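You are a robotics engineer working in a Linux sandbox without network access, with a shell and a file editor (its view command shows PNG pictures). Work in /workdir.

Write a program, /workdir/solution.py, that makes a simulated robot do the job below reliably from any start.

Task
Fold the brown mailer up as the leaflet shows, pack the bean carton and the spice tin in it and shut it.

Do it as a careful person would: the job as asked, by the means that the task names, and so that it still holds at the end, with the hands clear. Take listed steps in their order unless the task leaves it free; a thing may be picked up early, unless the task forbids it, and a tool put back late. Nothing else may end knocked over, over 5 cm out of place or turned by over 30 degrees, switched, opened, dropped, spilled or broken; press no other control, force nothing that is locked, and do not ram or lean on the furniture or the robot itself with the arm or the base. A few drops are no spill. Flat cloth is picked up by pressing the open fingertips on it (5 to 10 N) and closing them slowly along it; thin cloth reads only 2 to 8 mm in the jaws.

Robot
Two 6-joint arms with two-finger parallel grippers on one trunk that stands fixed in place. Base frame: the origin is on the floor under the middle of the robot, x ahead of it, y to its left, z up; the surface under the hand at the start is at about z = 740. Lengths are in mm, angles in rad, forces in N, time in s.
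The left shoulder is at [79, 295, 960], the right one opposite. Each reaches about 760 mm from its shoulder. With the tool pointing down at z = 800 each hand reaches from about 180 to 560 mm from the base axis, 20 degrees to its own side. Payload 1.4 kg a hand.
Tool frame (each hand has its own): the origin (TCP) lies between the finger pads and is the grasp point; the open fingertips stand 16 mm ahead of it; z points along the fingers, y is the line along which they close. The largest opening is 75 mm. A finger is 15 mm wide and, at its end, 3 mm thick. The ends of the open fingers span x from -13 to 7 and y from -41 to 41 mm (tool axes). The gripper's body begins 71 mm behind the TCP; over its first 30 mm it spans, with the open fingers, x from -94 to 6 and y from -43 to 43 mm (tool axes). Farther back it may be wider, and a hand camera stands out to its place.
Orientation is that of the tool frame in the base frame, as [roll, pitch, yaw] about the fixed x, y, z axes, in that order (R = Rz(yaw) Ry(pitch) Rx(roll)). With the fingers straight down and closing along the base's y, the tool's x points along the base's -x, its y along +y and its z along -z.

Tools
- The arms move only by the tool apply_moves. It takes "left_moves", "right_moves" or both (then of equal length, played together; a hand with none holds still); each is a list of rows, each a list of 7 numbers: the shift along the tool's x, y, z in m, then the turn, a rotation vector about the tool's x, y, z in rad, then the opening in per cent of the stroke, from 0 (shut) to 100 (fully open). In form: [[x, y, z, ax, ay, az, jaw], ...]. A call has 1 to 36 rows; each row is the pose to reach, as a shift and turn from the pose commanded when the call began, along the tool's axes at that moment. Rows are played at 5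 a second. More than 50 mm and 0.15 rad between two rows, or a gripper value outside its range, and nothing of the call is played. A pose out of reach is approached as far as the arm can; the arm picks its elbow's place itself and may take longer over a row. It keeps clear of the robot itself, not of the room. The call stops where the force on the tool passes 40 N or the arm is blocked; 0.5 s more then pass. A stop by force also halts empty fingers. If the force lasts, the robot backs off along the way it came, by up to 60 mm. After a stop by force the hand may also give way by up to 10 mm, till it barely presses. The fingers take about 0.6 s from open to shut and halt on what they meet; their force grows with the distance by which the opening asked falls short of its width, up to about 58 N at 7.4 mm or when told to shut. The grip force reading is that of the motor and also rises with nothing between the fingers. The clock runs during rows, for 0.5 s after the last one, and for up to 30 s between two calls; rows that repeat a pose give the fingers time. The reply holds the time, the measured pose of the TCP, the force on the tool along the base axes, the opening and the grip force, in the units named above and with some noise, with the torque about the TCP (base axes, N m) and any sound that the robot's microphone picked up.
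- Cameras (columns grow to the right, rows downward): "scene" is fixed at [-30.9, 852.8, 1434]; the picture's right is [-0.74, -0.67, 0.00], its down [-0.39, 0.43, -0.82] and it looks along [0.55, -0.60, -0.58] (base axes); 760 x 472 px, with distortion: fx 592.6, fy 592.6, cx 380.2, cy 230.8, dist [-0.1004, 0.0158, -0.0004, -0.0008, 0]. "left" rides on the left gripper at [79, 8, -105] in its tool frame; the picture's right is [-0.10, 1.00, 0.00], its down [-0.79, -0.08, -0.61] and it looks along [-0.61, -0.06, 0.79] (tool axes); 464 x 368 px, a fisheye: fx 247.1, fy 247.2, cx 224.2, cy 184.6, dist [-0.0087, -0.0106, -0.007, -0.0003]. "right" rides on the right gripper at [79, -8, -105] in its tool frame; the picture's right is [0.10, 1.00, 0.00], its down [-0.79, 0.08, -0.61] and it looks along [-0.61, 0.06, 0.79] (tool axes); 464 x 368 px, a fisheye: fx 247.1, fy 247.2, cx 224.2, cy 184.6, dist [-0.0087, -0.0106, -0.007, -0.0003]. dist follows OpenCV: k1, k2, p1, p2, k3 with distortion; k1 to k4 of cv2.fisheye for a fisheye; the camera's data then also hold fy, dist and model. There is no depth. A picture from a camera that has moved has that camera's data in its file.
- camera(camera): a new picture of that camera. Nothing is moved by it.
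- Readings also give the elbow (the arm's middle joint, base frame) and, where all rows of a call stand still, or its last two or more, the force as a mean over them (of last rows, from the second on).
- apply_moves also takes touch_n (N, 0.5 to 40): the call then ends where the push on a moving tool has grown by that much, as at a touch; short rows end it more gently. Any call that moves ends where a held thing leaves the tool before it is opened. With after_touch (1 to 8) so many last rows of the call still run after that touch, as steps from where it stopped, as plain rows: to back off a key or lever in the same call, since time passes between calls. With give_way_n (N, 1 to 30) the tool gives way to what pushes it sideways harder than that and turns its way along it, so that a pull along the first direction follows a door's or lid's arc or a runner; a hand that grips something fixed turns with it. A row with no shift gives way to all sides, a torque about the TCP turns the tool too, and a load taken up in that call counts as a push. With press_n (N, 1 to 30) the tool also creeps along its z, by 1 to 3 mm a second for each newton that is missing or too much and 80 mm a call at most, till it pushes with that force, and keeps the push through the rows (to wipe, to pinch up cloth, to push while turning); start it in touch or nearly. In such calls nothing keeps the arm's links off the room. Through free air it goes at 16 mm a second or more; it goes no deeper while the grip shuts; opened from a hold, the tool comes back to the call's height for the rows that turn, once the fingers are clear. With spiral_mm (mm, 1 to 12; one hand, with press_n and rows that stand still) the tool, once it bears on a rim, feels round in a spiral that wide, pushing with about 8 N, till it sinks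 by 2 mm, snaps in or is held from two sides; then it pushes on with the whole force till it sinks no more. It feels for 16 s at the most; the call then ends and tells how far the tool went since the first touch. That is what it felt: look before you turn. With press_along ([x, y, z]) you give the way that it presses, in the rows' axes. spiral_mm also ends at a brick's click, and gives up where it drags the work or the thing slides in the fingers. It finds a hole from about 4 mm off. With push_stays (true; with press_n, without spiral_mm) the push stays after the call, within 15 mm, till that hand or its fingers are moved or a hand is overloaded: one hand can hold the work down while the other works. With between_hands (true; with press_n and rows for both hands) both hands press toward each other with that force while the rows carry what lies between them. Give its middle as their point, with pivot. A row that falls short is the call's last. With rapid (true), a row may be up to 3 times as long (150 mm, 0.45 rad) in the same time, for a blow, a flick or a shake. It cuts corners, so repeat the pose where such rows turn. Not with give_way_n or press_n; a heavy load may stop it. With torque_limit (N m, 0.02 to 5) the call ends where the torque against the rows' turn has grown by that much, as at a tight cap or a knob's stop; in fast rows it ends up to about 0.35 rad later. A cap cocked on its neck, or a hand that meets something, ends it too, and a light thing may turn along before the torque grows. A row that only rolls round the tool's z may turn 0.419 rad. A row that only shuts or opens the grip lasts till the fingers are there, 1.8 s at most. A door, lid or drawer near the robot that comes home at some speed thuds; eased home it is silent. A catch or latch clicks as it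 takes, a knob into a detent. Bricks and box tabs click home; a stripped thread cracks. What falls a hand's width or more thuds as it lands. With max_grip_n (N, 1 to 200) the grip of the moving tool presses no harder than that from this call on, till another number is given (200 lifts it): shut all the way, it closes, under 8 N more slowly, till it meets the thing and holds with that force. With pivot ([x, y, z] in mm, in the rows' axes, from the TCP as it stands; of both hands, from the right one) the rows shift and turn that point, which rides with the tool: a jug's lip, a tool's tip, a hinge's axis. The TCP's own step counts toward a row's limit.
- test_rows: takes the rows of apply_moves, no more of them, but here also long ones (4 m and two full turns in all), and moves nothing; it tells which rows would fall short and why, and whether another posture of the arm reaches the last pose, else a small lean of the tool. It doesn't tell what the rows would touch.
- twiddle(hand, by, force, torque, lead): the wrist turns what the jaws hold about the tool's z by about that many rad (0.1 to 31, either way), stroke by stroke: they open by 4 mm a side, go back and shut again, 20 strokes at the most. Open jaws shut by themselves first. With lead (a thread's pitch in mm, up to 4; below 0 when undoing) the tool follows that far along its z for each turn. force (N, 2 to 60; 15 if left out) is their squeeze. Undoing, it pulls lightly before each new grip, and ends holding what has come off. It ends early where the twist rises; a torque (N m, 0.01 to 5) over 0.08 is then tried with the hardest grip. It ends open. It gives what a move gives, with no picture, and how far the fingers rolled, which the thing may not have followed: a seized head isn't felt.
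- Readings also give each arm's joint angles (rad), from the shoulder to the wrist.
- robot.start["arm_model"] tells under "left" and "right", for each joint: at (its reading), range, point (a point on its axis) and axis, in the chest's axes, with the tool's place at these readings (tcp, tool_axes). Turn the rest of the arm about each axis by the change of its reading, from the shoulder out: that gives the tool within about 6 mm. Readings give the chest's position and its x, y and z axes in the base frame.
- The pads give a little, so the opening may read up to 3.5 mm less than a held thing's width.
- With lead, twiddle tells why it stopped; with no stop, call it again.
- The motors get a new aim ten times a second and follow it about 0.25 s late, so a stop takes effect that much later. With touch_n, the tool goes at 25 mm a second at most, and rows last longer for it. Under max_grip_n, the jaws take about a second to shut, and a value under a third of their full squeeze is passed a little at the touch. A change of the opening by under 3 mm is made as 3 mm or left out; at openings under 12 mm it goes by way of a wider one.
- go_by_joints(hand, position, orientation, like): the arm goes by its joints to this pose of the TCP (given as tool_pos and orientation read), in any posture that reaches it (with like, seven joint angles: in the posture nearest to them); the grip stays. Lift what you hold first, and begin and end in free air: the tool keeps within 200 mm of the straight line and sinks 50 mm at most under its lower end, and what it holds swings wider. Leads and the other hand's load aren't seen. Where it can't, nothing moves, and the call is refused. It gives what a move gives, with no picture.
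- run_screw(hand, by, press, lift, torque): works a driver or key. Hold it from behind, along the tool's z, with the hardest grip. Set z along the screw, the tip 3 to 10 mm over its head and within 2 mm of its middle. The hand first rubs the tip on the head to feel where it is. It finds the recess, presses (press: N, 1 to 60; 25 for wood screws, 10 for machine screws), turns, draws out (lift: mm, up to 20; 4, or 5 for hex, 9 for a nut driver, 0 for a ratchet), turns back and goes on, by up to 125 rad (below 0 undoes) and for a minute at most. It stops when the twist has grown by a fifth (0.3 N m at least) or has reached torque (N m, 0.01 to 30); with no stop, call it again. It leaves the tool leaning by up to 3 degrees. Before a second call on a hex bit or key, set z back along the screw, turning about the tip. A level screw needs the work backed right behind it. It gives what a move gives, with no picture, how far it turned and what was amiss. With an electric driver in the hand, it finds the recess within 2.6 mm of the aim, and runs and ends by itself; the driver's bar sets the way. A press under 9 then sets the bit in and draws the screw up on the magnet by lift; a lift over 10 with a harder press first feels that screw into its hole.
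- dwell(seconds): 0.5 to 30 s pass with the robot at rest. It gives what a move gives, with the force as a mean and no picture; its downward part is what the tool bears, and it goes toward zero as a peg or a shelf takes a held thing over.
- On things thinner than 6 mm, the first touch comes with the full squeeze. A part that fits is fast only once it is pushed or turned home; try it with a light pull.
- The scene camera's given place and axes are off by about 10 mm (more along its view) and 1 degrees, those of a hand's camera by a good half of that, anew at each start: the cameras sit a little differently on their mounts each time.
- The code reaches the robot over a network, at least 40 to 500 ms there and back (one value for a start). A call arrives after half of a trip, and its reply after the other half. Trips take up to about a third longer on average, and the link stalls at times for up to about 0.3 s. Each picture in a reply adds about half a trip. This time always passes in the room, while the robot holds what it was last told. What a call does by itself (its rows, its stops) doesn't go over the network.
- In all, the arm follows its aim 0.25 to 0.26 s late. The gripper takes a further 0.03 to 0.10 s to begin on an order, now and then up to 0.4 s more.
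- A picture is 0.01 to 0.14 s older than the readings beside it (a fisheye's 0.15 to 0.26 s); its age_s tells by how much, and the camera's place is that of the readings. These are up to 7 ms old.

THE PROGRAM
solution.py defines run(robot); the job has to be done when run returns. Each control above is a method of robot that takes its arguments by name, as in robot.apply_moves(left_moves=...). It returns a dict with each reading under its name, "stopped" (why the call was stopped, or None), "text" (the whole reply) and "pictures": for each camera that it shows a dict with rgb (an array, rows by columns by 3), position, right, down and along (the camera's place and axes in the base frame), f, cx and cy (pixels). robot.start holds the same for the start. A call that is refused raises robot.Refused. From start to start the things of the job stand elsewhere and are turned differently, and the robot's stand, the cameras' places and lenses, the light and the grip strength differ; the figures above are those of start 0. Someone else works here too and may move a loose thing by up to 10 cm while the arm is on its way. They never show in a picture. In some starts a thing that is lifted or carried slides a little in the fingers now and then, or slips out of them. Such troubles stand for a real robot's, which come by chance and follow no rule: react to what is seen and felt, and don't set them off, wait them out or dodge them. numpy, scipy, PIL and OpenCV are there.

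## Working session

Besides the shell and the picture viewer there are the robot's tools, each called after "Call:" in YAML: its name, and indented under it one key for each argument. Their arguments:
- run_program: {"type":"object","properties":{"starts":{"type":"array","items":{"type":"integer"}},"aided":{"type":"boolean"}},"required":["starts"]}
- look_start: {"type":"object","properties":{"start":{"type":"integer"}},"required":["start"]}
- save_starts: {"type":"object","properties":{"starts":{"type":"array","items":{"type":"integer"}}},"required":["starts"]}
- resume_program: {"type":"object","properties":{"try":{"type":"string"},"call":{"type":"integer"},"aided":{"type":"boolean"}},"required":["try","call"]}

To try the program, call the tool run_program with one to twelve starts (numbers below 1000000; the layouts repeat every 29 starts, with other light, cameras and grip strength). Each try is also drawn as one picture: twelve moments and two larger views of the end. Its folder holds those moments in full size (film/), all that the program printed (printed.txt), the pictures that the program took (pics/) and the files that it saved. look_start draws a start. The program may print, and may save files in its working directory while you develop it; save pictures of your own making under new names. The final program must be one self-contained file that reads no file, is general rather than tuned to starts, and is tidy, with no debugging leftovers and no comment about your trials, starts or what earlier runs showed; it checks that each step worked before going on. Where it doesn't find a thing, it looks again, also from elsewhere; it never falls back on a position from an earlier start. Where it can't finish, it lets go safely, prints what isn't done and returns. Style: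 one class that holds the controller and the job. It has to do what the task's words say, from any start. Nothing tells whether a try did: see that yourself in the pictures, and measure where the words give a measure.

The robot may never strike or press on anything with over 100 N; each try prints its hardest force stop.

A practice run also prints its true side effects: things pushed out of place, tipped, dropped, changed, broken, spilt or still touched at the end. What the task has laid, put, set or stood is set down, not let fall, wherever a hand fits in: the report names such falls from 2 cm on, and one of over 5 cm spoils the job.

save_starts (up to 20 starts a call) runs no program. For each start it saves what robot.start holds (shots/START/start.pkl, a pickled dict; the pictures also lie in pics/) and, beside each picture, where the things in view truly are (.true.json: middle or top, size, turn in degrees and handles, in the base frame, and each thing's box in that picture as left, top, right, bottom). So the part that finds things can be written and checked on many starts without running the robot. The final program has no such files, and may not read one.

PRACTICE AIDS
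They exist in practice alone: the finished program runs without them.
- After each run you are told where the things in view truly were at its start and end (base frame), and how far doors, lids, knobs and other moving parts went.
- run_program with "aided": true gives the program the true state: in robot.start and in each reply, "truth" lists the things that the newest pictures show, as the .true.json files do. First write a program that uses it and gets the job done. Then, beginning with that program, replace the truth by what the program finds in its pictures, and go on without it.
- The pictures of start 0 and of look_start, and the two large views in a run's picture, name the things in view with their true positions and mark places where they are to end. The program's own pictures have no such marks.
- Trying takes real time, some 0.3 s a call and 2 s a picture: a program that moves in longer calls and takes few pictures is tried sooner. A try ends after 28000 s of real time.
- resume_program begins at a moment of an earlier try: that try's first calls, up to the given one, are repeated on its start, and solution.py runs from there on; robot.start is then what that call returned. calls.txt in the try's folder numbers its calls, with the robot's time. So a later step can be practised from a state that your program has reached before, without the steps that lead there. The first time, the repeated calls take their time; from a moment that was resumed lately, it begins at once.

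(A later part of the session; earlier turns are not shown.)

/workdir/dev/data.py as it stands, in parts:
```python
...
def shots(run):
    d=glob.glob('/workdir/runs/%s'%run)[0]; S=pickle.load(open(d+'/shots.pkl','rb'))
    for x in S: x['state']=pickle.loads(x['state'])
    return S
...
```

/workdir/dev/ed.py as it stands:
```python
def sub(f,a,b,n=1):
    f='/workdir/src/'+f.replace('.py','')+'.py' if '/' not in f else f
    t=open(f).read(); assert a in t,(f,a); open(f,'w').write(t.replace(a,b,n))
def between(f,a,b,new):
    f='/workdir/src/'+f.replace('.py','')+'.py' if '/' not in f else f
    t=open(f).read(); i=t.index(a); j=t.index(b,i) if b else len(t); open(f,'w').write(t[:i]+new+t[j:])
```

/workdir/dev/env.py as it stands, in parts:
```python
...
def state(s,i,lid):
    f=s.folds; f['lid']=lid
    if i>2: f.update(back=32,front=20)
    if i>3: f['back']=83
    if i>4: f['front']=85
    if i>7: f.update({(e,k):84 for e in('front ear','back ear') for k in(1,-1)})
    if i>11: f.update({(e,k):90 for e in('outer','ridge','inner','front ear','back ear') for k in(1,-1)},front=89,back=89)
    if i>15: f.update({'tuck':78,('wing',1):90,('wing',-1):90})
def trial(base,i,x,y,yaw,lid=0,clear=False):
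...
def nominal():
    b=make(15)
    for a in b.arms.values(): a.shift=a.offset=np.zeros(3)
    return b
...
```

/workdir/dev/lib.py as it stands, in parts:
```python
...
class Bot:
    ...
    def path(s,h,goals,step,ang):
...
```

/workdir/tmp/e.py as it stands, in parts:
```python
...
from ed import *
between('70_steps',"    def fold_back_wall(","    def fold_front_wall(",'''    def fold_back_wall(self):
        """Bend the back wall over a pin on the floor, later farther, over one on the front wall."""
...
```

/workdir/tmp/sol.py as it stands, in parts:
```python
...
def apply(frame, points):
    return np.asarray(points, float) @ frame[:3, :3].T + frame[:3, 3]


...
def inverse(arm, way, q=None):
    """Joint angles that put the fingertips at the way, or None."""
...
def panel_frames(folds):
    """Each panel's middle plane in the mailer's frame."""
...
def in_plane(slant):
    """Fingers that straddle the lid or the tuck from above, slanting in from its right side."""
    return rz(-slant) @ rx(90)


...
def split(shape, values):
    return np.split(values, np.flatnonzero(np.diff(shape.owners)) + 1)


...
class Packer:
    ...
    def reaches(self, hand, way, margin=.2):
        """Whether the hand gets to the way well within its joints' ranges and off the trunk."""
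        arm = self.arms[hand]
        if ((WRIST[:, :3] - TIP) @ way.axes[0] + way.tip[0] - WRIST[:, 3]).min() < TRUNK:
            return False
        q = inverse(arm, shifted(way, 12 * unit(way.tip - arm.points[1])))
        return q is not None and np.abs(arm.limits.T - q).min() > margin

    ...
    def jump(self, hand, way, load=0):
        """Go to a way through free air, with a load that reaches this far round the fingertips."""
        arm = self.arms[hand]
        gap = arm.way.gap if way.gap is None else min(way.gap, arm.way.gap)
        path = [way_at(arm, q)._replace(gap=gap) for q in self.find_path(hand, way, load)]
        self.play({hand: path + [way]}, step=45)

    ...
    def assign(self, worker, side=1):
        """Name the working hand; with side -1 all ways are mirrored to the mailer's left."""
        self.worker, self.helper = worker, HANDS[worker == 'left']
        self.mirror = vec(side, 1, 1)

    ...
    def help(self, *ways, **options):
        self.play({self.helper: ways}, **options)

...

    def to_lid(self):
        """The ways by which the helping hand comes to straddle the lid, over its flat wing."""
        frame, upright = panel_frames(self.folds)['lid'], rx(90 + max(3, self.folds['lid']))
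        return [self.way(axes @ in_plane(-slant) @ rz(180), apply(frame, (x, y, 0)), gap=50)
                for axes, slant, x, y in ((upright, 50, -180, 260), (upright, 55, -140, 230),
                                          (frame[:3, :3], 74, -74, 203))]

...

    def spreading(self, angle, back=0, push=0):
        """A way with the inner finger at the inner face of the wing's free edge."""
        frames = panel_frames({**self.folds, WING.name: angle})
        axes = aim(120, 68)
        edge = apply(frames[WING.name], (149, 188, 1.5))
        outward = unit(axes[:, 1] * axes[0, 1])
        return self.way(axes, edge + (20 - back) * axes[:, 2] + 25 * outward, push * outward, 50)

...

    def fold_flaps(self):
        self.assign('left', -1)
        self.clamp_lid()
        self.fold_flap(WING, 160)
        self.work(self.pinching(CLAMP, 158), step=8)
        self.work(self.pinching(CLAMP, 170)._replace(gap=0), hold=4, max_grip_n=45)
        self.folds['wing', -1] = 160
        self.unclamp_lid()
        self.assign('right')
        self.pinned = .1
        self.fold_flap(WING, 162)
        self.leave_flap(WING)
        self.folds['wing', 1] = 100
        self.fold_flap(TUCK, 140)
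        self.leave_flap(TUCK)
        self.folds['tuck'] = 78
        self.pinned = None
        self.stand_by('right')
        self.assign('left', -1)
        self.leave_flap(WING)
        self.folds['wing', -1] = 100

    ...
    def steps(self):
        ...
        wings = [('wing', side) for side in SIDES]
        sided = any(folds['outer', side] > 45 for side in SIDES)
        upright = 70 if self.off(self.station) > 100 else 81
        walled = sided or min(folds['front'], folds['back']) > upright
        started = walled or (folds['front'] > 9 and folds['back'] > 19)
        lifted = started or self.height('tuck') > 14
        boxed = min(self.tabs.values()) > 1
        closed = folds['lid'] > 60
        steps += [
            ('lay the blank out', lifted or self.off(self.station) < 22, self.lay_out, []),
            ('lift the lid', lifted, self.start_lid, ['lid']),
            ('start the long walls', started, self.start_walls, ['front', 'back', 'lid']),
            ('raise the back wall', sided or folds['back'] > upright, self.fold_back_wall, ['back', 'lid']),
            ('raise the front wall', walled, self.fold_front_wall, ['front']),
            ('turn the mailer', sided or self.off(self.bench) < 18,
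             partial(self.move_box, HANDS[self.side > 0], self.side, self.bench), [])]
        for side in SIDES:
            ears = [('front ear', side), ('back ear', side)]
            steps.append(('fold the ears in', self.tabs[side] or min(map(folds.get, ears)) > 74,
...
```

```bash
cd /workdir; cut -c1-170 runs/123*/trace.txt | grep -v '   land' | head -75
```

```text
== 15 fold the flaps of the lid [470]
[471] clamp_lid:1376 r(-182 81 198.4) F(1 -5 -1) g49.6/0 | 
[472] clamp_lid:1377 r(-74 74 138.6) F(-0 1 1) g49.6/0 | 
[473] clamp_lid:1378 r(-73 78 140.5) F(-0 -1 -0) g2.2/59 | 439 -1 743 -89 tilt 2 
[474] fold_flap:1353 l(178 89 140.6) F(0 -0 1) | 433 -1 742 -89 
[475] fold_flap:1354 l(145 103 116.1) F(8 0 6) | 433 -4 742 -89 wingL=-11
[476] fold_flap:1356 l(135 55 119.7) F(4 0 1) | 435 -5 742 -89 wingL=37
[477] fold_flap:1356 l(123 38 122.0) F(1 3 -2) g7.8/0 | 434 -3 742 -88 wingL=59
[478] fold_flap:1356 l(113 44 125.4) F(2 -2 -0) g37.2/0 | 431 -2 742 -89 wingL=73
[479] fold_flap:1356 l(96 55 129.6) F(0 -4 0) g62.0/0 | 429 -2 742 -89 wingL=36
[480] fold_flap:1356 l(79 61 128.2) F(0 0 2) g62.0/0 | 424 -1 742 -89 lid=-12
[481] fold_flap:1356 l(73 67 126.3) F(1 -3 0) g62.0/0 | 424 -1 741 -89 
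  [482] ['stopped in row 5 (left hand): the held thing left the tool; the commanded pose is now the measured one']
[482] fold_flap:1359 l(65 54 123.1) F(0 -2 3) g35.3/2 | 430 -3 742 -88 lid=-10
     ! l body-wingL 3@[-65 62 123.]
[483] fold_flap:1359 l(60 57 123.4) F(4 -2 1) g34.7/58 | 436 -6 742 -89 wingL=38
     ! l body-wingL 2@[-58 61 122.]
[484] fold_flap:1359 l(57 60 122.4) F(9 -4 6) g34.4/57 | 436 -7 742 -89 
     ! l body-wingL -0@[-60 56 122.] r body-wingR 4@[ 69 71 142.]
[485] fold_flaps:1554 l(73 66 129.4) F(-1 -4 -2) g33.8/54 | 438 1 745 -88 tilt 2 wingL=29
     ! r body-wingR 3@[ 68 71 142.]
[486] fold_flaps:1555 l(72 66 129.2) F(1 -4 -1) g33.8/53 | 
[487] unclamp_lid:1383 r(-74 77 140.5) F(-1 0 0) g2.2/59 | 
[488] unclamp_lid:1384 r(-74 77 137.7) F(-0 0 -0) g50.2/0 | lid=-7 wingL=26
[489] unclamp_lid:1385 r(-182 82 197.5) F(-0 1 0) g50.2/0 | wingL=24
[490] fold_flap:1353 r(175 87 143.3) F(0 4 0) | 439 1 746 -89 tilt 2 lid=-5
[491] fold_flap:1354 r(140 96 113.7) F(-0 -0 1) | 438 6 746 -89 tilt 2 wingL=26
[492] fold_flap:1356 r(129 50 120.6) F(1 4 -2) | 428 11 746 -100 tilt 2 wingR=2 wingL=31
     ! l body-wingL 1@[-63 64 133.]
[493] fold_flap:1356 r(120 38 125.0) F(0 3 -1) g8.1/0 | 419 15 744 -104 tilt 1 wingL=33
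[494] fold_flap:1356 r(108 45 129.0) F(1 -3 1) g36.9/0 | 412 19 745 -106 tilt 2 
[495] fold_flap:1356 r(93 55 131.7) F(-0 -4 0) g61.7/0 | 403 21 744 -107 tilt 1 back=91 lid=-8 wingL=34
[496] fold_flap:1356 r(78 63 131.7) F(1 0 2) g61.7/0 | 403 21 744 -106 tilt 2 
[497] fold_flap:1356 r(71 67 130.0) F(1 -3 1) g61.7/0 | 401 21 745 -106 tilt 2 
[498] fold_flap:1359 r(65 53 123.0) F(-0 -3 1) g35.0/0 | 401 20 744 -106 tilt 1 wingL=32
[499] fold_flap:1359 r(57 60 123.0) F(0 -4 1) g26.4/0 | 402 21 744 -106 tilt 2 
[500] fold_flap:1359 r(51 63 123.2) F(0 -3 1) g16.4/0 | 
[501] leave_flap:1363 r(70 65 128.4) F(0 3 -1) g56.4/0 | 400 23 744 -107 tilt 2 
[502] leave_flap:1364 r(123 70 130.9) F(0 -0 -1) g62.3/0 | 
[503] leave_flap:1365 r(182 64 169.7) F(0 0 -2) g62.3/0 | 400 23 744 -107 tilt 1 
[504] fold_flap:1353 r(66 107 263.4) F(1 -2 -1) | 
[505] fold_flap:1354 r(31 112 227.3) F(1 -1 -0) | 
[506] fold_flap:1356 r(32 52 226.2) F(-1 5 0) | 406 25 745 -108 tilt 2 
[507] fold_flap:1356 r(33 34 222.4) F(-2 6 3) g7.8/0 | 409 28 745 -112 tilt 2 tuck=8 lid=-4 wingL=34
[508] fold_flap:1356 r(35 39 211.0) F(2 -3 -0) g37.2/0 | 402 41 744 -118 tilt 2 tuck=5 wingL=44
[509] fold_flap:1356 r(39 56 194.0) F(-0 -5 -1) g62.0/0 | 397 46 744 -120 tilt 1 tuck=2 lid=-7 wingL=47
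[510] fold_flap:1356 r(40 67 175.0) F(-0 2 2) g62.0/0 | 390 46 743 -119 tilt 1 lid=-9
[511] fold_flap:1356 r(38 73 167.2) F(-1 1 1) g62.0/0 | 388 45 743 -119 tilt 1 
[512] fold_flap:1359 r(32 56 161.7) F(1 -5 -1) g39.1/0 | 389 45 743 -119 tilt 1 
[513] fold_flap:1359 r(31 57 157.8) F(0 -1 1) g36.0/0 | 
[514] fold_flap:1359 r(30 60 154.5) F(0 -2 0) g32.9/0 | 
[515] leave_flap:1363 r(35 70 167.1) F(-0 4 0) g56.1/0 | 389 45 744 -119 tilt 1 
[516] leave_flap:1364 r(32 83 227.5) F(1 -4 -2) g62.0/0 | 392 46 744 -119 tilt 1 
[517] leave_flap:1365 r(77 80 282.0) F(2 -4 -2) g62.0/0 | 
[518] stand_by:923 r(326 -131 202.5) F(1 3 0) g62.0/0 | 393 45 744 -119 tilt 1 
[519] leave_flap:1363 l(71 64 126.8) F(1 3 -1) g56.4/1 | 387 42 741 -118 lid=-6 wingL=44
[520] leave_flap:1364 l(122 69 128.6) F(-1 1 -2) g62.0/0 | wingL=36
[521] leave_flap:1365 l(180 71 169.3) F(-1 -0 -2) g62.0/0 | 
[522] inspect:985 l(157 -91 263.4) F(-1 2 1) g62.0/0 | 
[525] inspect:985 r(-144 -87 261.9) F(1 1 -0) g62.0/0 | 
[527] track | 
== 12 set the box straight [527]
[528] stand_by:923 l(-220 -204 199.6) F(2 -1 -2) g62.0/0 | 
[529] carry:1198 r(27 -63 107.3) F(2 -1 0) g36.0/0 | 
[530] carry:1199 r(27 -60 40.2) F(-0 -0 1) g36.0/0 | 
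[531] carry:1200 r(26 -59 39.2) F(1 -0 1) g2.5/19 | 388 42 741 -118 
[532] carry:1207 r(68 22 42.6) F(2 -1 -2) g2.5/20 | 433 -1 744 -90 tilt 2 
     ! r cam-wingR -13@[66 21 42.] r body-lid -0@[66 21 42.] r wrist-tuck 4@[66 21 42.]
[533] carry:1209 r(28 -62 37.8) F(2 -3 1) g35.6/0 | 433 0 741 -90 
[534] carry:1210 r(25 -61 108.6) F(-0 0 -0) g35.6/0 | 
[535] inspect:985 l(-146 -90 271.2) F(1 2 2) g62.0/0 | 
[538] inspect:985 r(149 -84 268.6) F(-0 2 0) g35.6/0 | 
[540] track | 
== 15 fold the flaps of the lid [540]
[541] clamp_lid:1376 r(-179 72 198.9) F(1 -4 -1) g49.6/0 | 
```

```bash
cd /workdir; python3 - <<'E'
import sys; sys.path.insert(0,'dev')
from ed import *
between('60_close',"    def to_lid(self):","    def spreading(",'''    def on_wing(self, lid, x=74, y=203, slant=74):
        """A way with the helping hand astride the lid, or the flat wing at its own side."""
        frame = panel_frames({**self.folds, 'lid': lid})['lid']
        axes = frame[:3, :3] if x < 100 else rx(90 + max(3, lid))
        return self.way(axes @ in_plane(-slant) @ rz(180), apply(frame, (-x, y, 0)), gap=50)

    def to_lid(self):
        return [self.on_wing(self.folds['lid'], *spot) for spot in ((180, 260, 50), (140, 230, 55), ())]

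    def clamp_lid(self):
        ways = self.to_lid()
        self.jump(self.helper, ways[0])
        self.help(*ways, hold=1)
        self.help(ways[-1]._replace(gap=0), hold=3, max_grip_n=50)
        self.pinned = .1

    def unclamp_lid(self):
        ways, self.pinned = self.to_lid(), None
        self.help(ways[-1]._replace(gap=0))
        self.help(ways[-1], hold=2, max_grip_n=200)
        self.help(*ways[::-1])

    def bend_lid(self, target, rest=6):
        """Bend the clamped lid forward, bearing down through it so that the box stays."""
        def bearing(lid):
            force = rx(90 + lid) @ vec(0, -9, np.interp(lid, [rest, target], [0, 3]))
            return self.on_wing(lid)._replace(gap=0, force=self.box[:3, :3] @ force)

        self.help(*map(bearing, np.linspace(self.folds['lid'], target, 8)), step=8, hold=2)
        self.help(*map(bearing, np.linspace(target, rest, 6)), step=8)
        self.folds['lid'] = rest

''')
sub('70_steps',"    def fold_flaps(self):",'''    def stand_lid_up(self):
        self.assign('left', -1)
        self.clamp_lid()
        self.bend_lid(38)
        self.unclamp_lid()

    def fold_flaps(self):''')
sub('70_steps',"""        steps += [
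            ('fold the flaps of the lid', closed or min(map(folds.get, ['tuck', *wings])) > 65,
""","""        flapped = closed or min(map(folds.get, ['tuck', *wings])) > 65
        steps += [
            ('stand the lid up', folds['lid'] > 0 or folds['wing', 1] > 20, self.stand_lid_up, ['lid']),
            ('fold the flaps of the lid', flapped,
""")
sub('/workdir/dev/env.py',"if i>15:","if i>16:")
E
cd tmp; time python3 ../dev/env.py '[15]' '[(x,y,w,l) for l in (-22,-10) for x in (415,440) for y,w in ((0,-90),(15,-84),(-15,-96))]'; python3 ../dev/env.py '[15]' '[(430,0,-90,-12)]' c
```

```text
15 (415, 0, -90, -22)  
15 (415, 15, -84, -22) SNAG stand_lid_up:1564 clamp_lid:1378 find_path:772 
15 (415, -15, -96, -22)  
15 (440, 0, -90, -22)  
15 (440, 15, -84, -22) SNAG stand_lid_up:1564 clamp_lid:1378 find_path:772 
15 (440, -15, -96, -22)  
15 (415, 0, -90, -10)  
15 (415, 15, -84, -10)  
15 (415, -15, -96, -10)  
15 (440, 0, -90, -10)  
15 (440, 15, -84, -10) SNAG stand_lid_up:1564 clamp_lid:1378 find_path:772 
15 (440, -15, -96, -10)  
15 (430, 0, -90, -12)  
real	0m2.776s
user	0m2.714s
sys	0m0.100s
```

Call:
resume_program:
  try: "122_start13"
  call: 470
  aided: true

```text
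start 13: the program ran to its end; ended at 1136 s after 110 calls; force stops 0; side effects: none; picture: runs/124_start13/film.png
truly, at the start (base frame, mm): brown mailer middle [454.0, -59.0, 741.0], turned 146.0 degrees; bean carton middle [461.0, 280.0, 751.0], turned 44.0 degrees; brown mailer inside top [451.0, -63.0, 743.0], turned 146.0 degrees; spice tin middle [470.0, -418.0, 749.0], turned -92.0 degrees; brown mailer right inner wall middle [278.0, 58.0, 741.0], turned to 0.0 degrees (shut 90.0, open 0.0); brown mailer right wall top middle [308.0, 38.0, 741.0], turned to 0.0 degrees (shut 90.0, open 0.0); brown mailer right outer wall middle [339.0, 17.0, 741.0], turned to -0.0 degrees (shut 90.0, open 0.0); brown mailer right back ear middle [295.0, -67.0, 741.0], turned to 0.0 degrees (shut 90.0, open 0.0); brown mailer right front ear middle [400.0, 90.0, 741.0], turned to -0.0 degrees (shut 90.0, open 0.0); brown mailer right lid wing middle [250.0, -152.0, 741.0], turned to 0.0 degrees (shut 90.0, open 0.0); brown mailer tuck flap middle [298.0, -292.0, 741.0], turned to -0.0 degrees (shut 90.0, open 0.0); brown mailer back wall middle [400.0, -139.0, 741.0], turned to -0.0 degrees (shut 90.0, open 0.0); brown mailer front wall middle [507.0, 20.0, 741.0], turned to 0.0 degrees (shut 90.0, open 0.0); brown mailer lid middle [348.0, -217.0, 741.0], turned to -0.0 degrees (shut 90.0, open 0.0); brown mailer left lid wing middle [446.0, -283.0, 741.0], turned to 0.0 degrees (shut 90.0, open 0.0); brown mailer left outer wall middle [568.0, -136.0, 741.0], turned to 0.0 degrees (shut 90.0, open 0.0)
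truly, at the end (base frame, mm): brown mailer left wall top middle [419.0, 96.0, 810.0], turned to 83.1 degrees (shut 90.0, open 0.0); brown mailer right wall top middle [434.0, -104.0, 810.0], turned to 82.1 degrees (shut 90.0, open 0.0); brown mailer left lid wing middle [420.0, 88.0, 782.0], turned to 89.2 degrees (shut 90.0, open 0.0); brown mailer left outer wall middle [419.0, 100.0, 776.0], turned to 89.6 degrees (shut 90.0, open 0.0); brown mailer left inner wall middle [419.0, 92.0, 777.0], turned to 96.3 degrees (shut 90.0, open 0.0); brown mailer right lid wing middle [434.0, -96.0, 782.0], turned to 89.2 degrees (shut 90.0, open 0.0); brown mailer right outer wall middle [434.0, -107.0, 776.0], turned to 89.6 degrees (shut 90.0, open 0.0); brown mailer right inner wall middle [434.0, -100.0, 777.0], turned to 97.3 degrees (shut 90.0, open 0.0); brown mailer lid middle [427.0, -4.0, 807.0], turned to 91.1 degrees (shut 90.0, open 0.0); brown mailer front wall middle [365.0, -8.0, 775.0], turned to 89.2 degrees (shut 90.0, open 0.0)
truly, parts that move: brown mailer right inner wall turns from 90 (shut) to 0 (open) degrees: 0 at the start, 0 to 99.1 on the way, 97.3 at the end; brown mailer right wall top turns from 90 (shut) to 0 (open) degrees: 0 at the start, 0 to 82.1 on the way, 82.1 at the end; brown mailer right outer wall turns from 90 (shut) to 0 (open) degrees: -0 at the start, -0 to 89.7 on the way, 89.6 at the end; brown mailer right back ear turns from 90 (shut) to 0 (open) degrees: 0 at the start, 0 to 0 on the way, 0 at the end; brown mailer right front ear turns from 90 (shut) to 0 (open) degrees: -0 at the start, -0 to -0 on the way, -0 at the end; brown mailer right lid wing turns from 90 (shut) to 0 (open) degrees: 0 at the start, -3.7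 to 162.8 on the way, 89.2 at the end; brown mailer tuck flap turns from 90 (shut) to 0 (open) degrees: -0 at the start, -0.7 to 140.6 on the way, 88.6 at the end; brown mailer back wall turns from 90 (shut) to 0 (open) degrees: -0 at the start, -0 to 91.1 on the way, 91.1 at the end
[580] end | 426 -4 741 -86 innerR=97 topR=82 outerR=90 bearR=90 fearR=90 wingR=89 tuck=89 back=91 front=89 lid=91 wingL=89 outerL=90 bearL=90 topL=83 innerL=96 fearL=90
15:470 16:484 17:541 18:554
```

```bash
cd /workdir; cut -c1-170 runs/124*/trace.txt | grep -v '   land' | grep -v '| $'
```

```text
== 15 stand the lid up [470]
[473] clamp_lid:1380 r(-73 75 139.4) F(-0 -3 0) g2.2/59 | 434 -2 742 -89 
[474] bend_lid:1395 r(-76 15 122.0) F(-1 -2 9) g2.2/59 | 431 -4 741 -89 innerR=97 topR=82 wingR=-4 back=91 lid=36
[475] bend_lid:1396 r(-77 56 137.2) F(-0 -2 9) g2.2/59 | 433 -2 742 -89 wingR=-1 lid=6
[477] unclamp_lid:1386 r(-74 57 144.6) F(0 -0 -1) g50.2/0 | 433 -2 741 -89 
== 16 fold the flaps of the lid [484]
[487] clamp_lid:1380 r(-75 58 139.5) F(0 -3 1) g2.2/58 | lid=5
[488] fold_flap:1353 l(177 75 147.1) F(-0 -4 1) | 433 -2 742 -89 
[489] fold_flap:1354 l(137 78 119.1) F(0 1 1) | 433 -3 742 -89 wingL=3
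[490] fold_flap:1356 l(131 41 117.6) F(1 2 -1) | 431 -1 742 -88 wingL=35
[491] fold_flap:1356 l(124 30 116.3) F(1 4 -0) g7.8/0 | 430 -1 742 -88 wingL=53
[492] fold_flap:1356 l(113 33 116.0) F(2 -2 -0) g37.2/0 | 428 -1 742 -88 wingR=0 wingL=72
[493] fold_flap:1356 l(99 44 117.6) F(2 -3 1) g61.7/0 | wingL=90
[494] fold_flap:1356 l(81 45 117.6) F(2 -1 2) g61.7/0 | wingL=111
[495] fold_flap:1356 l(74 50 118.4) F(1 -2 1) g61.7/1 | wingL=122
[496] fold_flap:1359 l(69 41 115.3) F(3 3 -2) g35.0/1 | 428 -2 742 -89 wingL=129
[497] fold_flap:1359 l(61 44 113.7) F(3 -3 1) g26.7/0 | 427 -2 741 -89 wingL=145
[498] fold_flap:1359 l(57 51 114.0) F(2 -4 0) g16.1/1 | 428 -2 742 -89 wingL=161
[499] fold_flaps:1572 l(73 51 128.4) F(-2 -1 0) g14.3/2 | 428 1 742 -88 wingL=157
[500] fold_flaps:1573 l(71 50 126.9) F(0 -3 -0) g5.3/56 | 426 0 742 -88 wingL=172
[502] unclamp_lid:1386 r(-75 54 139.2) F(0 -0 0) g49.9/0 | 426 0 741 -87 
[503] unclamp_lid:1387 r(-177 52 198.0) F(0 1 -1) g49.9/0 | 426 -1 741 -87 
[505] fold_flap:1354 r(134 79 120.1) F(-0 -0 1) | 427 -1 741 -87 
[506] fold_flap:1356 r(131 44 118.8) F(1 4 -1) | 426 -2 742 -88 wingR=28
[507] fold_flap:1356 r(122 30 117.9) F(2 4 -0) g7.8/0 | 425 -2 742 -88 wingR=50
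[508] fold_flap:1356 r(111 34 118.1) F(2 -3 0) g37.2/0 | wingR=69
[509] fold_flap:1356 r(98 45 120.7) F(2 -4 -0) g62.3/0 | 423 -1 742 -88 wingR=86 lid=3
[510] fold_flap:1356 r(81 49 120.1) F(2 -2 1) g62.3/0 | 424 -1 742 -87 wingR=111
[511] fold_flap:1356 r(73 52 119.6) F(2 -1 1) g62.3/1 | 423 -1 742 -87 wingR=123
[512] fold_flap:1359 r(67 40 116.5) F(2 3 -1) g35.6/1 | 425 0 742 -86 wingR=129
[513] fold_flap:1359 r(60 46 116.5) F(2 -3 1) g26.7/0 | 426 2 742 -87 wingR=145
[514] fold_flap:1359 r(54 53 117.2) F(2 -4 1) g15.5/0 | 429 2 742 -87 wingR=163
[515] leave_flap:1363 r(72 52 119.4) F(-0 0 -2) g55.5/0 | 428 -1 742 -86 wingR=125
[516] leave_flap:1364 r(124 55 121.2) F(-0 1 -2) g62.3/0 | 428 -1 741 -86 wingR=88
[520] fold_flap:1356 r(33 27 228.3) F(-0 7 2) | 432 -1 742 -89 tuck=19 lid=8
[521] fold_flap:1356 r(34 12 215.8) F(-0 4 2) g7.8/0 | 431 -1 742 -90 tuck=43
[522] fold_flap:1356 r(34 12 202.9) F(0 -2 2) g37.5/0 | 428 -1 741 -89 tuck=71
[523] fold_flap:1356 r(35 19 185.2) F(1 -5 2) g62.6/1 | 426 -2 741 -87 tuck=92 lid=5
[524] fold_flap:1356 r(35 33 169.0) F(-1 -2 4) g62.6/1 | 427 -3 741 -86 tuck=111
[525] fold_flap:1356 r(35 40 160.4) F(0 -4 3) g62.6/1 | tuck=123
[526] fold_flap:1359 r(30 36 158.1) F(1 3 3) g38.4/1 | 429 -2 742 -86 tuck=132
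[527] fold_flap:1359 r(29 38 156.3) F(2 -3 3) g34.7/1 | 429 -2 741 -86 tuck=137
[528] fold_flap:1359 r(29 40 154.0) F(2 -4 3) g31.9/1 | tuck=141
[529] leave_flap:1363 r(33 41 161.0) F(-1 -1 -1) g55.8/1 | 430 -2 742 -86 tuck=126
[530] leave_flap:1364 r(31 44 223.6) F(0 0 -1) g62.0/0 | 430 -2 741 -86 tuck=79
[531] leave_flap:1365 r(81 39 275.2) F(-1 -0 -1) g62.0/0 | 430 -3 741 -86 
[533] leave_flap:1363 l(70 49 117.4) F(1 0 1) g56.1/0 | 431 -3 741 -86 wingL=126
[534] leave_flap:1364 l(124 54 120.2) F(-1 1 -1) g62.0/0 | wingL=104
== 17 set the wings square [541]
     ! l near-robot 154@[-172  -7 140.]
[545] spread_wings:1420 l(-97 28 110.6) F(2 1 -2) g50.2/0 r(94 29 114.0) F(-1 2 -1) g49.9/0 | wingL=99
[546] spread_wings:1420 l(-102 27 112.5) F(1 2 -2) g50.2/0 r(101 29 114.4) F(-1 2 -2) g49.9/0 | wingL=94
[547] spread_wings:1420 l(-107 27 111.6) F(2 1 -1) g50.2/0 r(105 28 115.2) F(-1 2 -2) g49.9/0 | wingL=89
     ! l near-robot 162@[-167  -2 144.]
== 18 shut the lid [554]
[557] shut_lid:1443 r(0 44 196.5) F(-1 5 2) g60.8/0 | tuck=85
[558] shut_lid:1445 r(-0 25 179.6) F(-2 3 2) g54.9/1 | tuck=96 lid=13
[559] shut_lid:1445 r(-1 10 163.1) F(-1 3 2) g45.0/1 | tuck=107 lid=19
[560] shut_lid:1445 r(-2 -2 144.5) F(-1 1 4) g33.8/1 | tuck=121 lid=32
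[561] shut_lid:1448 r(-2 -9 135.4) F(-0 1 4) g34.1/1 | tuck=123 lid=39
[562] shut_lid:1448 r(-3 -15 125.2) F(-0 0 4) g37.2/2 | lid=45
[563] shut_lid:1448 r(-2 -18 117.1) F(-0 -0 5) g37.5/3 | lid=50
[564] shut_lid:1448 r(-2 -22 104.2) F(2 -4 6) g40.9/2 | tuck=119 lid=58
[565] shut_lid:1448 r(-2 -23 96.8) F(0 -2 5) g40.6/2 | 435 -3 741 -86 lid=64
[566] shut_lid:1448 r(-2 -24 87.7) F(-0 -3 4) g45.0/1 | 438 -3 741 -87 tuck=111 lid=70
[567] shut_lid:1450 r(-1 -45 89.5) F(-3 3 1) g70.4/1 | 427 -4 741 -86 tuck=105 lid=65
[568] shut_lid:1450 r(-1 -49 78.5) F(1 0 4) g70.4/0 | 426 -4 741 -86 tuck=102 lid=74
[569] shut_lid:1450 r(-1 -51 69.5) F(1 1 4) g70.4/0 | tuck=98 lid=81
[570] shut_lid:1450 r(-1 -52 63.9) F(-0 -0 4) g70.4/1 | tuck=94 lid=85
[571] shut_lid:1450 r(-1 -53 59.6) F(-0 1 4) g70.4/0 | tuck=92 lid=88
[572] shut_lid:1450 r(-1 -53 56.0) F(-0 1 4) g70.4/0 | tuck=89 lid=91
[580] end | 426 -4 741 -86 innerR=97 topR=82 outerR=90 bearR=90 fearR=90 wingR=89 tuck=89 back=91 front=89 lid=91 wingL=89 outerL=90 bearL=90 topL=83 innerL=96 fearL=90
```

View /workdir/runs/124_start13/film.png

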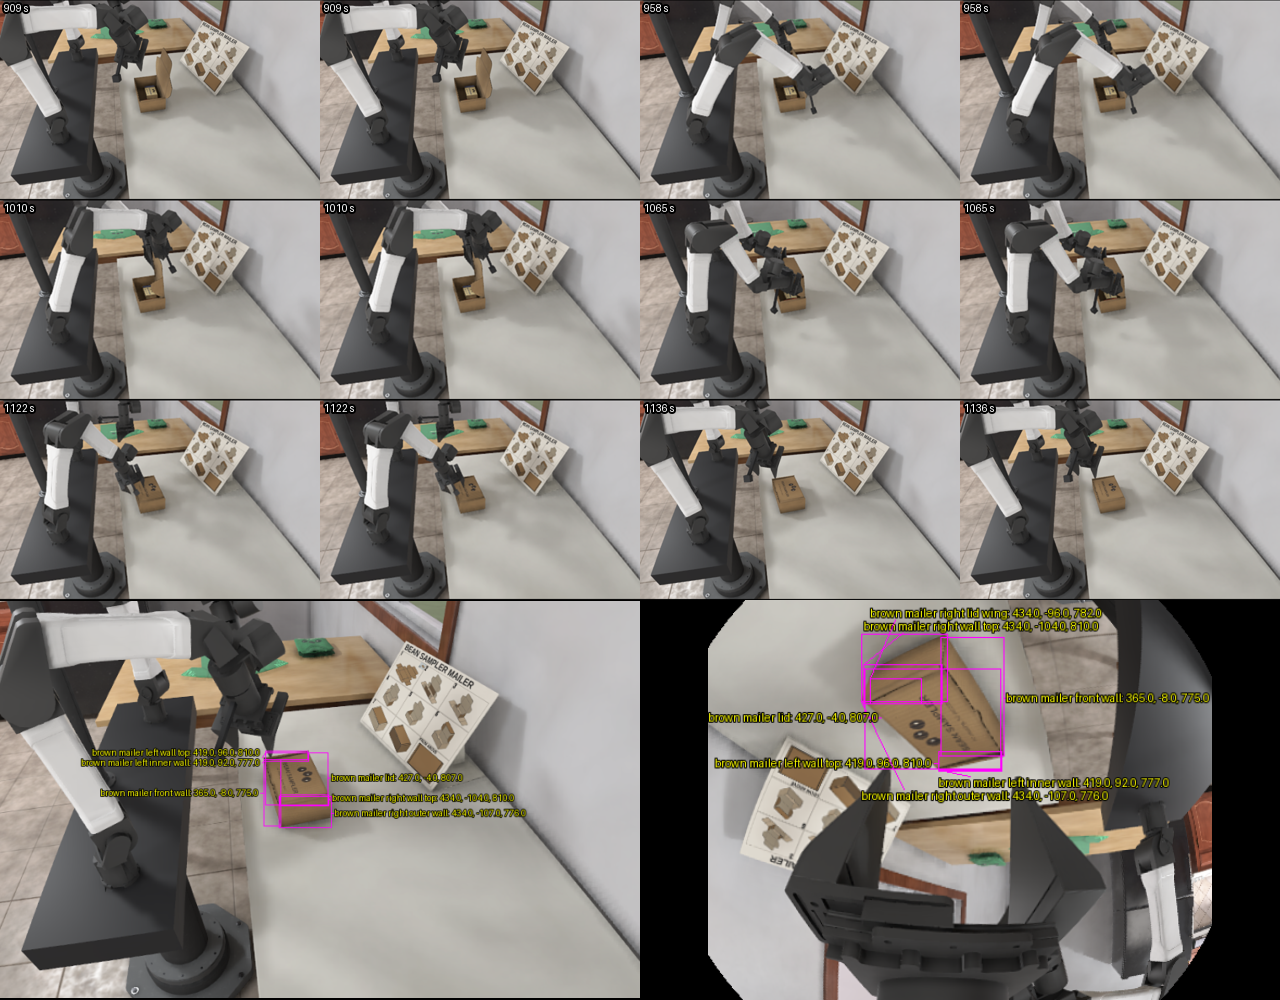

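```bash
cd /workdir; grep -l "stopped in row.*force" runs/1[01]*/trace.txt; grep -h -B7 -A2 "stopped in row.*force" runs/10[5-9]*/trace.txt runs/11[0-5]*/trace.txt | cut -c1-200 | head -50; cat dev/data.py
```

```text
runs/107_start12/trace.txt
runs/107_start13/trace.txt
runs/117_start13/trace.txt
[96] park:950 l(-433 151 3.5) F(-0 1 1) g74.5/0 | 
[97] park:951 l(-433 149 68.9) F(-1 5 -1) g74.5/0 | 
[103] track | 
[105] slide:979 l(-174 -87 18.0) F(-1 1 1) | 
   land left 3.8 [-4.  3. 12.]
[109] slide:979 r(143 140 17.6) F(-1 1 1) | 
   land right 5.3 [ 2.  1. 12.]
  [115] ['stopped in row 2 (left hand): the force on the tool passed its limit at 48 N (the readings are from after the stop); the commanded']
[115] slide:987 l(-172 -84 -0.3) F(-2 -2 10) r(139 141 0.4) F(-2 3 3) | 
SNAG stopped in row 2 (left hand): the force on the tool passed its limit at 48 N (the readings are from after the stop); the commanded pose is now the measured one
[115] end | 376 -12 741 -94 
--
[222] pry:1025 l(25 -141 38.4) F(-2 2 -2) | 
     ! r wrist-tuck 4@[ 34 -29  2.]
[225] track | 
[226] pry:1010 l(25 -141 24.2) F(2 -2 -0) | 
     ! GAP 6@[ 51 -165  67.]
   land left 2.1 [-3.  3. 13.]
[232] pry:1012 l(25 -132 -0.3) F(2 -3 5) | 
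  [233] ['stopped in row 7 (right hand): the force on the tool passed its limit at 40 N (the readings are from after the stop); the commande']
[233] pry:1014 l(25 -128 0.5) F(-0 -2 1) | 
SNAG stopped in row 7 (right hand): the force on the tool passed its limit at 40 N (the readings are from after the stop); the commanded pose is now the measured one
[233] end | 406 -65 741 179 bearR=-7 back=81 lid=29 wingL=1 bearL=-7
import glob,pickle
def shots(run):
    d=glob.glob('/workdir/runs/%s'%run)[0]; S=pickle.load(open(d+'/shots.pkl','rb'))
    for x in S: x['state']=pickle.loads(x['state'])
    return S
def offline(S,i=0):
    """a Dry controller with the state of shot i, and the views of all shots"""
    import harness as H, numpy as np
    s=H.Dry.__new__(H.Dry); s.__dict__.update(S[i]['state']); s.tag=''
    for a in s.arms.values():
        if not hasattr(a,'grey'): a.grey=np.zeros(3)
        if not hasattr(a,'lens'): p=S[0]['pic']; a.offset=np.zeros(3); a.lens=np.r_[p['f'],p['cx'],p['cy'],p['dist']]
    return s
def view_of(s,x):
    import harness as H, numpy as np
    r=x['state']['reply']; h=x['cam']
    return s.develop(H.SimpleNamespace(hand=h,rgb=x['pic']['rgb'],q=np.array(r[h+'_joint angles'])[H.JOINTS],gap=r[h+'_finger_gap']))
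```

```bash
cd /workdir; cat dev/mont.py; python3 - <<'E'
import sys,pickle,cv2,numpy as np
sys.path.insert(0,'dev')
ims=[]
for run in ('116','122','124'):
    import glob
    S=pickle.load(open(glob.glob('runs/%s_*/shots.pkl'%run)[0],'rb'))
    print(run,[(x['n'],x['cam'][0],'T' if 'track' in x else '') for x in S])
E
```

```text
import sys,cv2,glob,numpy as np
# mont.py run pattern scale cols [from] [to]
run,pat,sc,cols=sys.argv[1],sys.argv[2],float(sys.argv[3]),int(sys.argv[4])
d=glob.glob('/workdir/runs/%s*'%run)[0]
fs=sorted(f for p in pat.split(',') for f in glob.glob(d+'/'+p))
a=int(sys.argv[5]) if len(sys.argv)>5 else 0; z=int(sys.argv[6]) if len(sys.argv)>6 else None
fs=fs[a:z]; ims=[]
for f in fs:
    i=cv2.imread(f); i=cv2.resize(i,None,fx=sc,fy=sc,interpolation=cv2.INTER_CUBIC if sc>1 else cv2.INTER_AREA)
    if ('left' in f or 'right' in f) and '/pics/' in f: i=i[::-1,::-1].copy()
    cv2.putText(i,f.split('/')[-1][:-4],(5,18),0,.6,(0,0,255),2); ims.append(i)
H=max(i.shape[0] for i in ims);W=max(i.shape[1] for i in ims)
ims=[cv2.copyMakeBorder(i,0,H-i.shape[0],0,W-i.shape[1],0) for i in ims]
while len(ims)%cols: ims.append(ims[0]*0)
cv2.imwrite('/workdir/tmp/m.png',np.vstack([np.hstack(ims[i:i+cols]) for i in range(0,len(ims),cols)]))
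116 [(150, 'l', ''), (153, 'r', 'T'), (186, 'l', ''), (189, 'r', 'T'), (211, 'l', ''), (214, 'r', 'T'), (235, 'l', ''), (238, 'r', 'T'), (248, 'l', ''), (251, 'r', 'T')]
122 [(216, 'l', ''), (219, 'r', 'T'), (241, 'l', ''), (244, 'r', 'T'), (254, 'l', ''), (257, 'r', 'T'), (277, 'l', ''), (280, 'r', 'T'), (300, 'l', ''), (303, 'r', 'T'), (324, 'l', ''), (327, 'r', 'T'), (358, 'l', ''), (361, 'r', 'T'), (382, 'l', ''), (385, 'r', 'T'), (412, 'l', ''), (415, 'r', 'T'), (419, 'r', ''), (432, 'r', ''), (439, 'l', ''), (442, 'r', 'T'), (446, 'l', ''), (460, 'l', ''), (467, 'l', ''), (470, 'r', 'T')]
124 [(481, 'l', ''), (484, 'r', 'T'), (538, 'l', ''), (541, 'r', 'T'), (551, 'l', ''), (554, 'r', 'T'), (577, 'l', ''), (580, 'r', 'T')]
```

```bash
cd /workdir; python3 - <<'E'
import sys,pickle,cv2,numpy as np,glob
ims=[]
for run,ns in (('116',(150,153,186,189)),('122',(241,244,300,303,324,327,467,470))):
    S=pickle.load(open(glob.glob('runs/%s_*/shots.pkl'%run)[0],'rb'))
    for x in S:
        if x['n'] in ns: ims.append(x['pic']['rgb'][::-1,::-1,::-1][90:,20:-20])
cv2.imwrite('tmp/m.png',np.vstack([np.hstack(ims[i:i+4]) for i in range(0,12,4)]))
E
```

```text
(no output)
```

View /workdir/tmp/m.png

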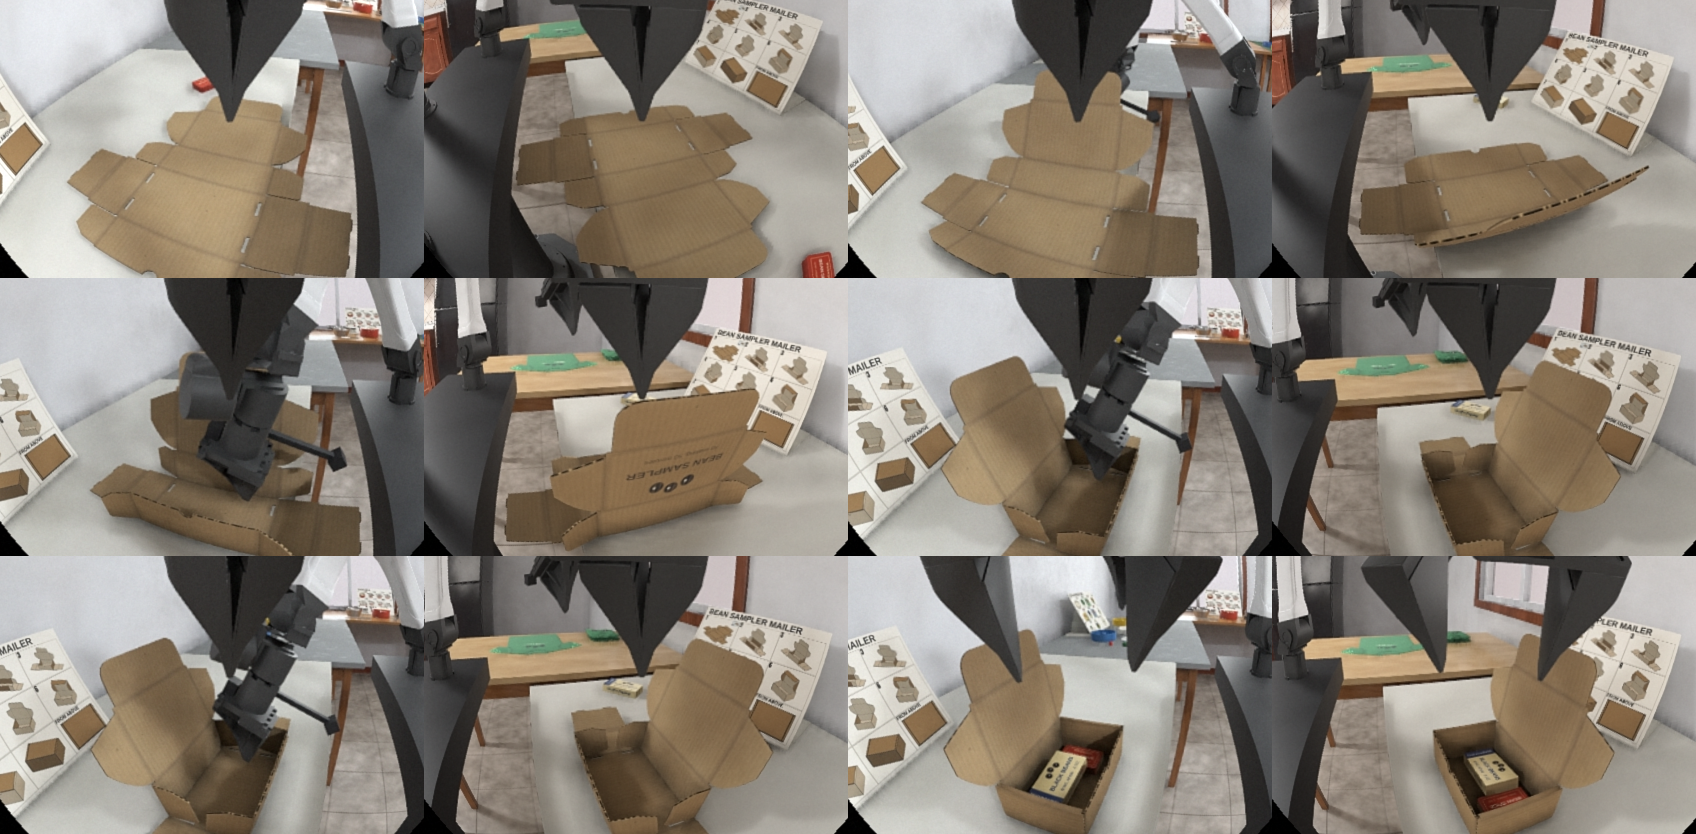

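```bash
cd /workdir/tmp; cat > v.py <<'E'
import sys; sys.path.insert(0,'/workdir/dev')
from env import *
s=nominal()
def vant(hand,target,offset,k=15):
    axes = aim(np.degrees(np.arctan2(-offset[1], -offset[0])), np.degrees(np.arctan2(norm(offset[:2]), offset[2])) - k)
    return Way(axes, target + offset + axes @ (TIP - s.arms[hand].mount[:3, 3]), np.zeros(3), None)
for mid in (vec(405,-90,760),vec(405,40,760),vec(440,0,800)):
  print(mid)
  for dx,dy in ((-100,260),(-130,200),(-150,130),(-150,0),(-190,0),(-200,100),(-60,260)):
    o=[]
    for z in (340,380,420,460):
        w=vant('left',mid,vec(dx,dy,TABLE+z-mid[2])); q=inverse(s.arms['left'],w)
        o.append('%s(%.0f %.0f %.0f)%s'%('+' if s.reaches('left',w,.1) else '-',*(w.tip-(0,0,740)),'' if q is None else 'J%d:%.0f'%(np.abs(s.arms['left'].limits.T-q).min(0).argmin()+1,np.degrees(np.abs(s.arms['left'].limits.T-q).min()))))
    print('  ',dx,dy,*o)
E
python3 v.py
```

```text
[405. -90. 760.]
   -100 260 +(343 51 258)J4:27 +(342 55 291)J4:15 -(340 59 325)J4:2 -(338 63 360)
   -130 200 +(334 7 249)J4:25 +(331 11 282)J4:12 -(328 15 317) -(326 19 353)
   -150 130 +(334 -38 239)J4:16 -(330 -34 274) -(326 -31 309) -(323 -28 345)
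   -150 0 -(353 -97 227) -(348 -97 263) -(344 -97 299) -(340 -97 337)
   -190 0 -(324 -97 237) -(318 -97 272) -(314 -97 307) -(309 -97 344)
   -200 100 -(305 -48 245)J4:18 -(301 -46 279)J4:4 -(296 -44 314) -(293 -42 350)
   -60 260 +(366 48 255)J4:22 +(365 53 289)J4:10 -(364 58 323) -(363 62 358)
[405.  40. 760.]
   -100 260 +(343 181 258)J4:22 +(342 185 291)J4:12 -(340 189 325)J4:1 -(338 193 360)
   -130 200 +(334 137 249)J4:26 +(331 141 282)J4:15 -(328 145 317)J4:4 -(326 149 353)
   -150 130 +(334 92 239)J4:24 +(330 96 274)J4:13 -(326 99 309)J4:0 -(323 102 345)
   -150 0 +(353 33 227)J4:11 -(348 33 263) -(344 33 299) -(340 33 337)
   -190 0 +(324 33 237)J4:16 -(318 33 272)J4:5 -(314 33 307) -(309 33 344)
   -200 100 -(305 82 245)J4:27 -(301 84 279)J4:15 -(296 86 314)J4:3 -(293 88 350)
   -60 260 +(366 178 255)J4:18 +(365 183 289)J4:8 -(364 188 323) -(363 192 358)
[440.   0. 800.]
   -100 260 +(380 136 267)J4:25 +(378 141 298)J4:13 -(377 145 331)J4:1 -(375 149 365)
   -130 200 +(372 92 257)J4:28 +(369 97 289)J4:16 -(366 101 322)J4:2 -(363 105 357)
   -150 130 +(373 48 246)J4:24 +(369 52 279)J4:11 -(365 56 314) -(361 59 349)
   -150 0 -(394 -7 232)J4:1 -(388 -7 267) -(383 -7 303) -(379 -7 339)
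   -190 0 +(365 -7 244)J4:11 -(359 -7 277) -(353 -7 312) -(349 -7 347)
   -200 100 +(346 39 253)J4:27 +(340 42 285)J4:14 -(336 44 319)J4:0 -(331 46 354)
   -60 260 +(402 133 264)J4:19 -(401 138 295)J4:8 -(400 143 329) -(399 148 363)
```

```bash
cd /workdir/tmp; ls map*.pkl; python3 ../dev/env.py '[2,3,4]' '[(x,y,-180,15) for x in (385,405) for y in (-115,-100,-85,-70,-10,20)]' | grep -v ') *$'; python3 ../dev/env.py '[2,3,4]' '[(x,y,0,15) for x in (385,405) for y in (-35,10,70,85)]' | grep -v ') *$'
```

```text
map1.pkl
map15.pkl
map16.pkl
map17.pkl
map21.pkl
map24.pkl
map26.pkl
map27.pkl
map34.pkl
map4.pkl
map42.pkl
map7.pkl
3 (385, -115, -180, 15)  raise_wall:1161 J4 5;
3 (385, -85, -180, 15)  raise_wall:1161 J4 4;
3 (385, -70, -180, 15)  raise_wall:1161 J4 3;
3 (405, -115, -180, 15)  raise_wall:1161 J4 5;
3 (405, -85, -180, 15)  raise_wall:1161 J4 4;
4 (385, -115, -180, 15)  pin:857 trunk 51;
4 (385, -100, -180, 15)  pin:857 trunk 141;
4 (385, -85, -180, 15)  pin:857 trunk 141;
4 (385, -70, -180, 15)  pin:857 trunk 54;
4 (385, -10, -180, 15)  pin:857 trunk 61;
4 (385, 20, -180, 15)  pin:857 trunk 138;
4 (405, -115, -180, 15)  pin:857 trunk 55;
4 (405, -100, -180, 15)  pin:857 trunk 56;
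4 (405, -85, -180, 15)  pin:857 trunk 56;
4 (405, -70, -180, 15)  pin:857 trunk 57;
4 (405, -10, -180, 15)  pin:857 trunk 163;
4 (405, 20, -180, 15)  pin:857 trunk 163;
2 (385, 85, 0, 15)  start_walls:1478 J4 0;
2 (405, 85, 0, 15)  start_walls:1478 J4 0;
4 (385, -35, 0, 15)  pin:857 trunk 137;
4 (385, 10, 0, 15)  pin:857 trunk 61;
4 (385, 70, 0, 15)  pin:857 trunk 141;
4 (385, 85, 0, 15)  pin:857 trunk 141;
4 (405, -35, 0, 15)  pin:857 trunk 163;
4 (405, 10, 0, 15)  pin:857 trunk 151;
```

```bash
cd /workdir; grep -rh "out of reach\|fell short\|blocked" runs/*/trace.txt runs/*/printed.txt | grep -v SNAG | cut -c1-330 | sort | uniq | shuf -n 8 --random-source=sol.py; grep -h "\] \['" runs/1*/trace.txt | sed 's/.*\] \[//; s/[0-9]\+/N/g' | cut -c1-120 | sort | uniq -c | sort -rn | head
```

```text
  [90] ["right hand out of reach, approached as far as the arm can: row 2 (row 2: the arm would meet the robot's body; "]
  [79] ["right hand out of reach, approached as far as the arm can: row 5 (row 5: the arm would meet the robot's body; "]
  [82] ["right hand out of reach, approached as far as the arm can: row 1 (row 1: the arm would meet the robot's body; "]
right hand out of reach, approached as far as the arm can: row 17 (row 17: the arm would meet the robot's body; short by 15.0 mm and 0.0 rad)
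  [81] ["right hand out of reach, approached as far as the arm can: row 2 (row 2: the arm would meet the robot's body; "]
  [92] ['right hand out of reach, approached as far as the arm can: row 8 (row 8: joint 4 at its end (1 is at the shoul']
right hand out of reach, approached as far as the arm can: row 8 (row 8: joint 4 at its end (1 is at the shoulder); short by 4.0 mm and 0.052 rad)
  [82] ["right hand out of reach, approached as far as the arm can: row 17 (row 17: the arm would meet the robot's body"]
     11 'the left forearm leant on something, up to N N']
     10 'hardest press of base, trunk or arm so far: N N']
      6 'stopped in row N (left hand): the held thing left the tool; the commanded pose is now the measured one']
      6 'heard: click, click']
      5 'the left forearm leant on something, up to N N', 'hardest press of base, trunk or arm so far: N N']
      3 'the right forearm leant on something, up to N N']
      2 'stopped in row N (right hand): the held thing left the tool; the commanded pose is now the measured one']
      2 'stopped in row N (left hand): the force on the tool passed its limit at N N (the readings are from after the stop); the
      1 'stopped in row N (right hand): the force on the tool passed its limit at N N (the readings are from after the stop); th
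```

```bash
cd /workdir; cat > solution.py <<'E'
import numpy as np
def run(robot):
    def go(*rows,**k):
        r=robot.apply_moves(right_moves=[list(x)+[0,0,0,100] for x in rows],**k); print(r['right_tool_pos'],r['stopped'],[l[:300] for l in r['text'].split('\n') if 'reach' in l or 'stop' in l])
    go((0,0,0),(0,0,0))
    go(*[(-.03*i,0,0) for i in range(1,11)])
    go(*[(.03*i,0,0) for i in range(1,11)])
    go(*[(-.03*i,0,0) for i in list(range(1,13))+list(range(11,-1,-1))])
    go((0,0,.01),touch_n=.5)
E
```

```text
(no output)
```

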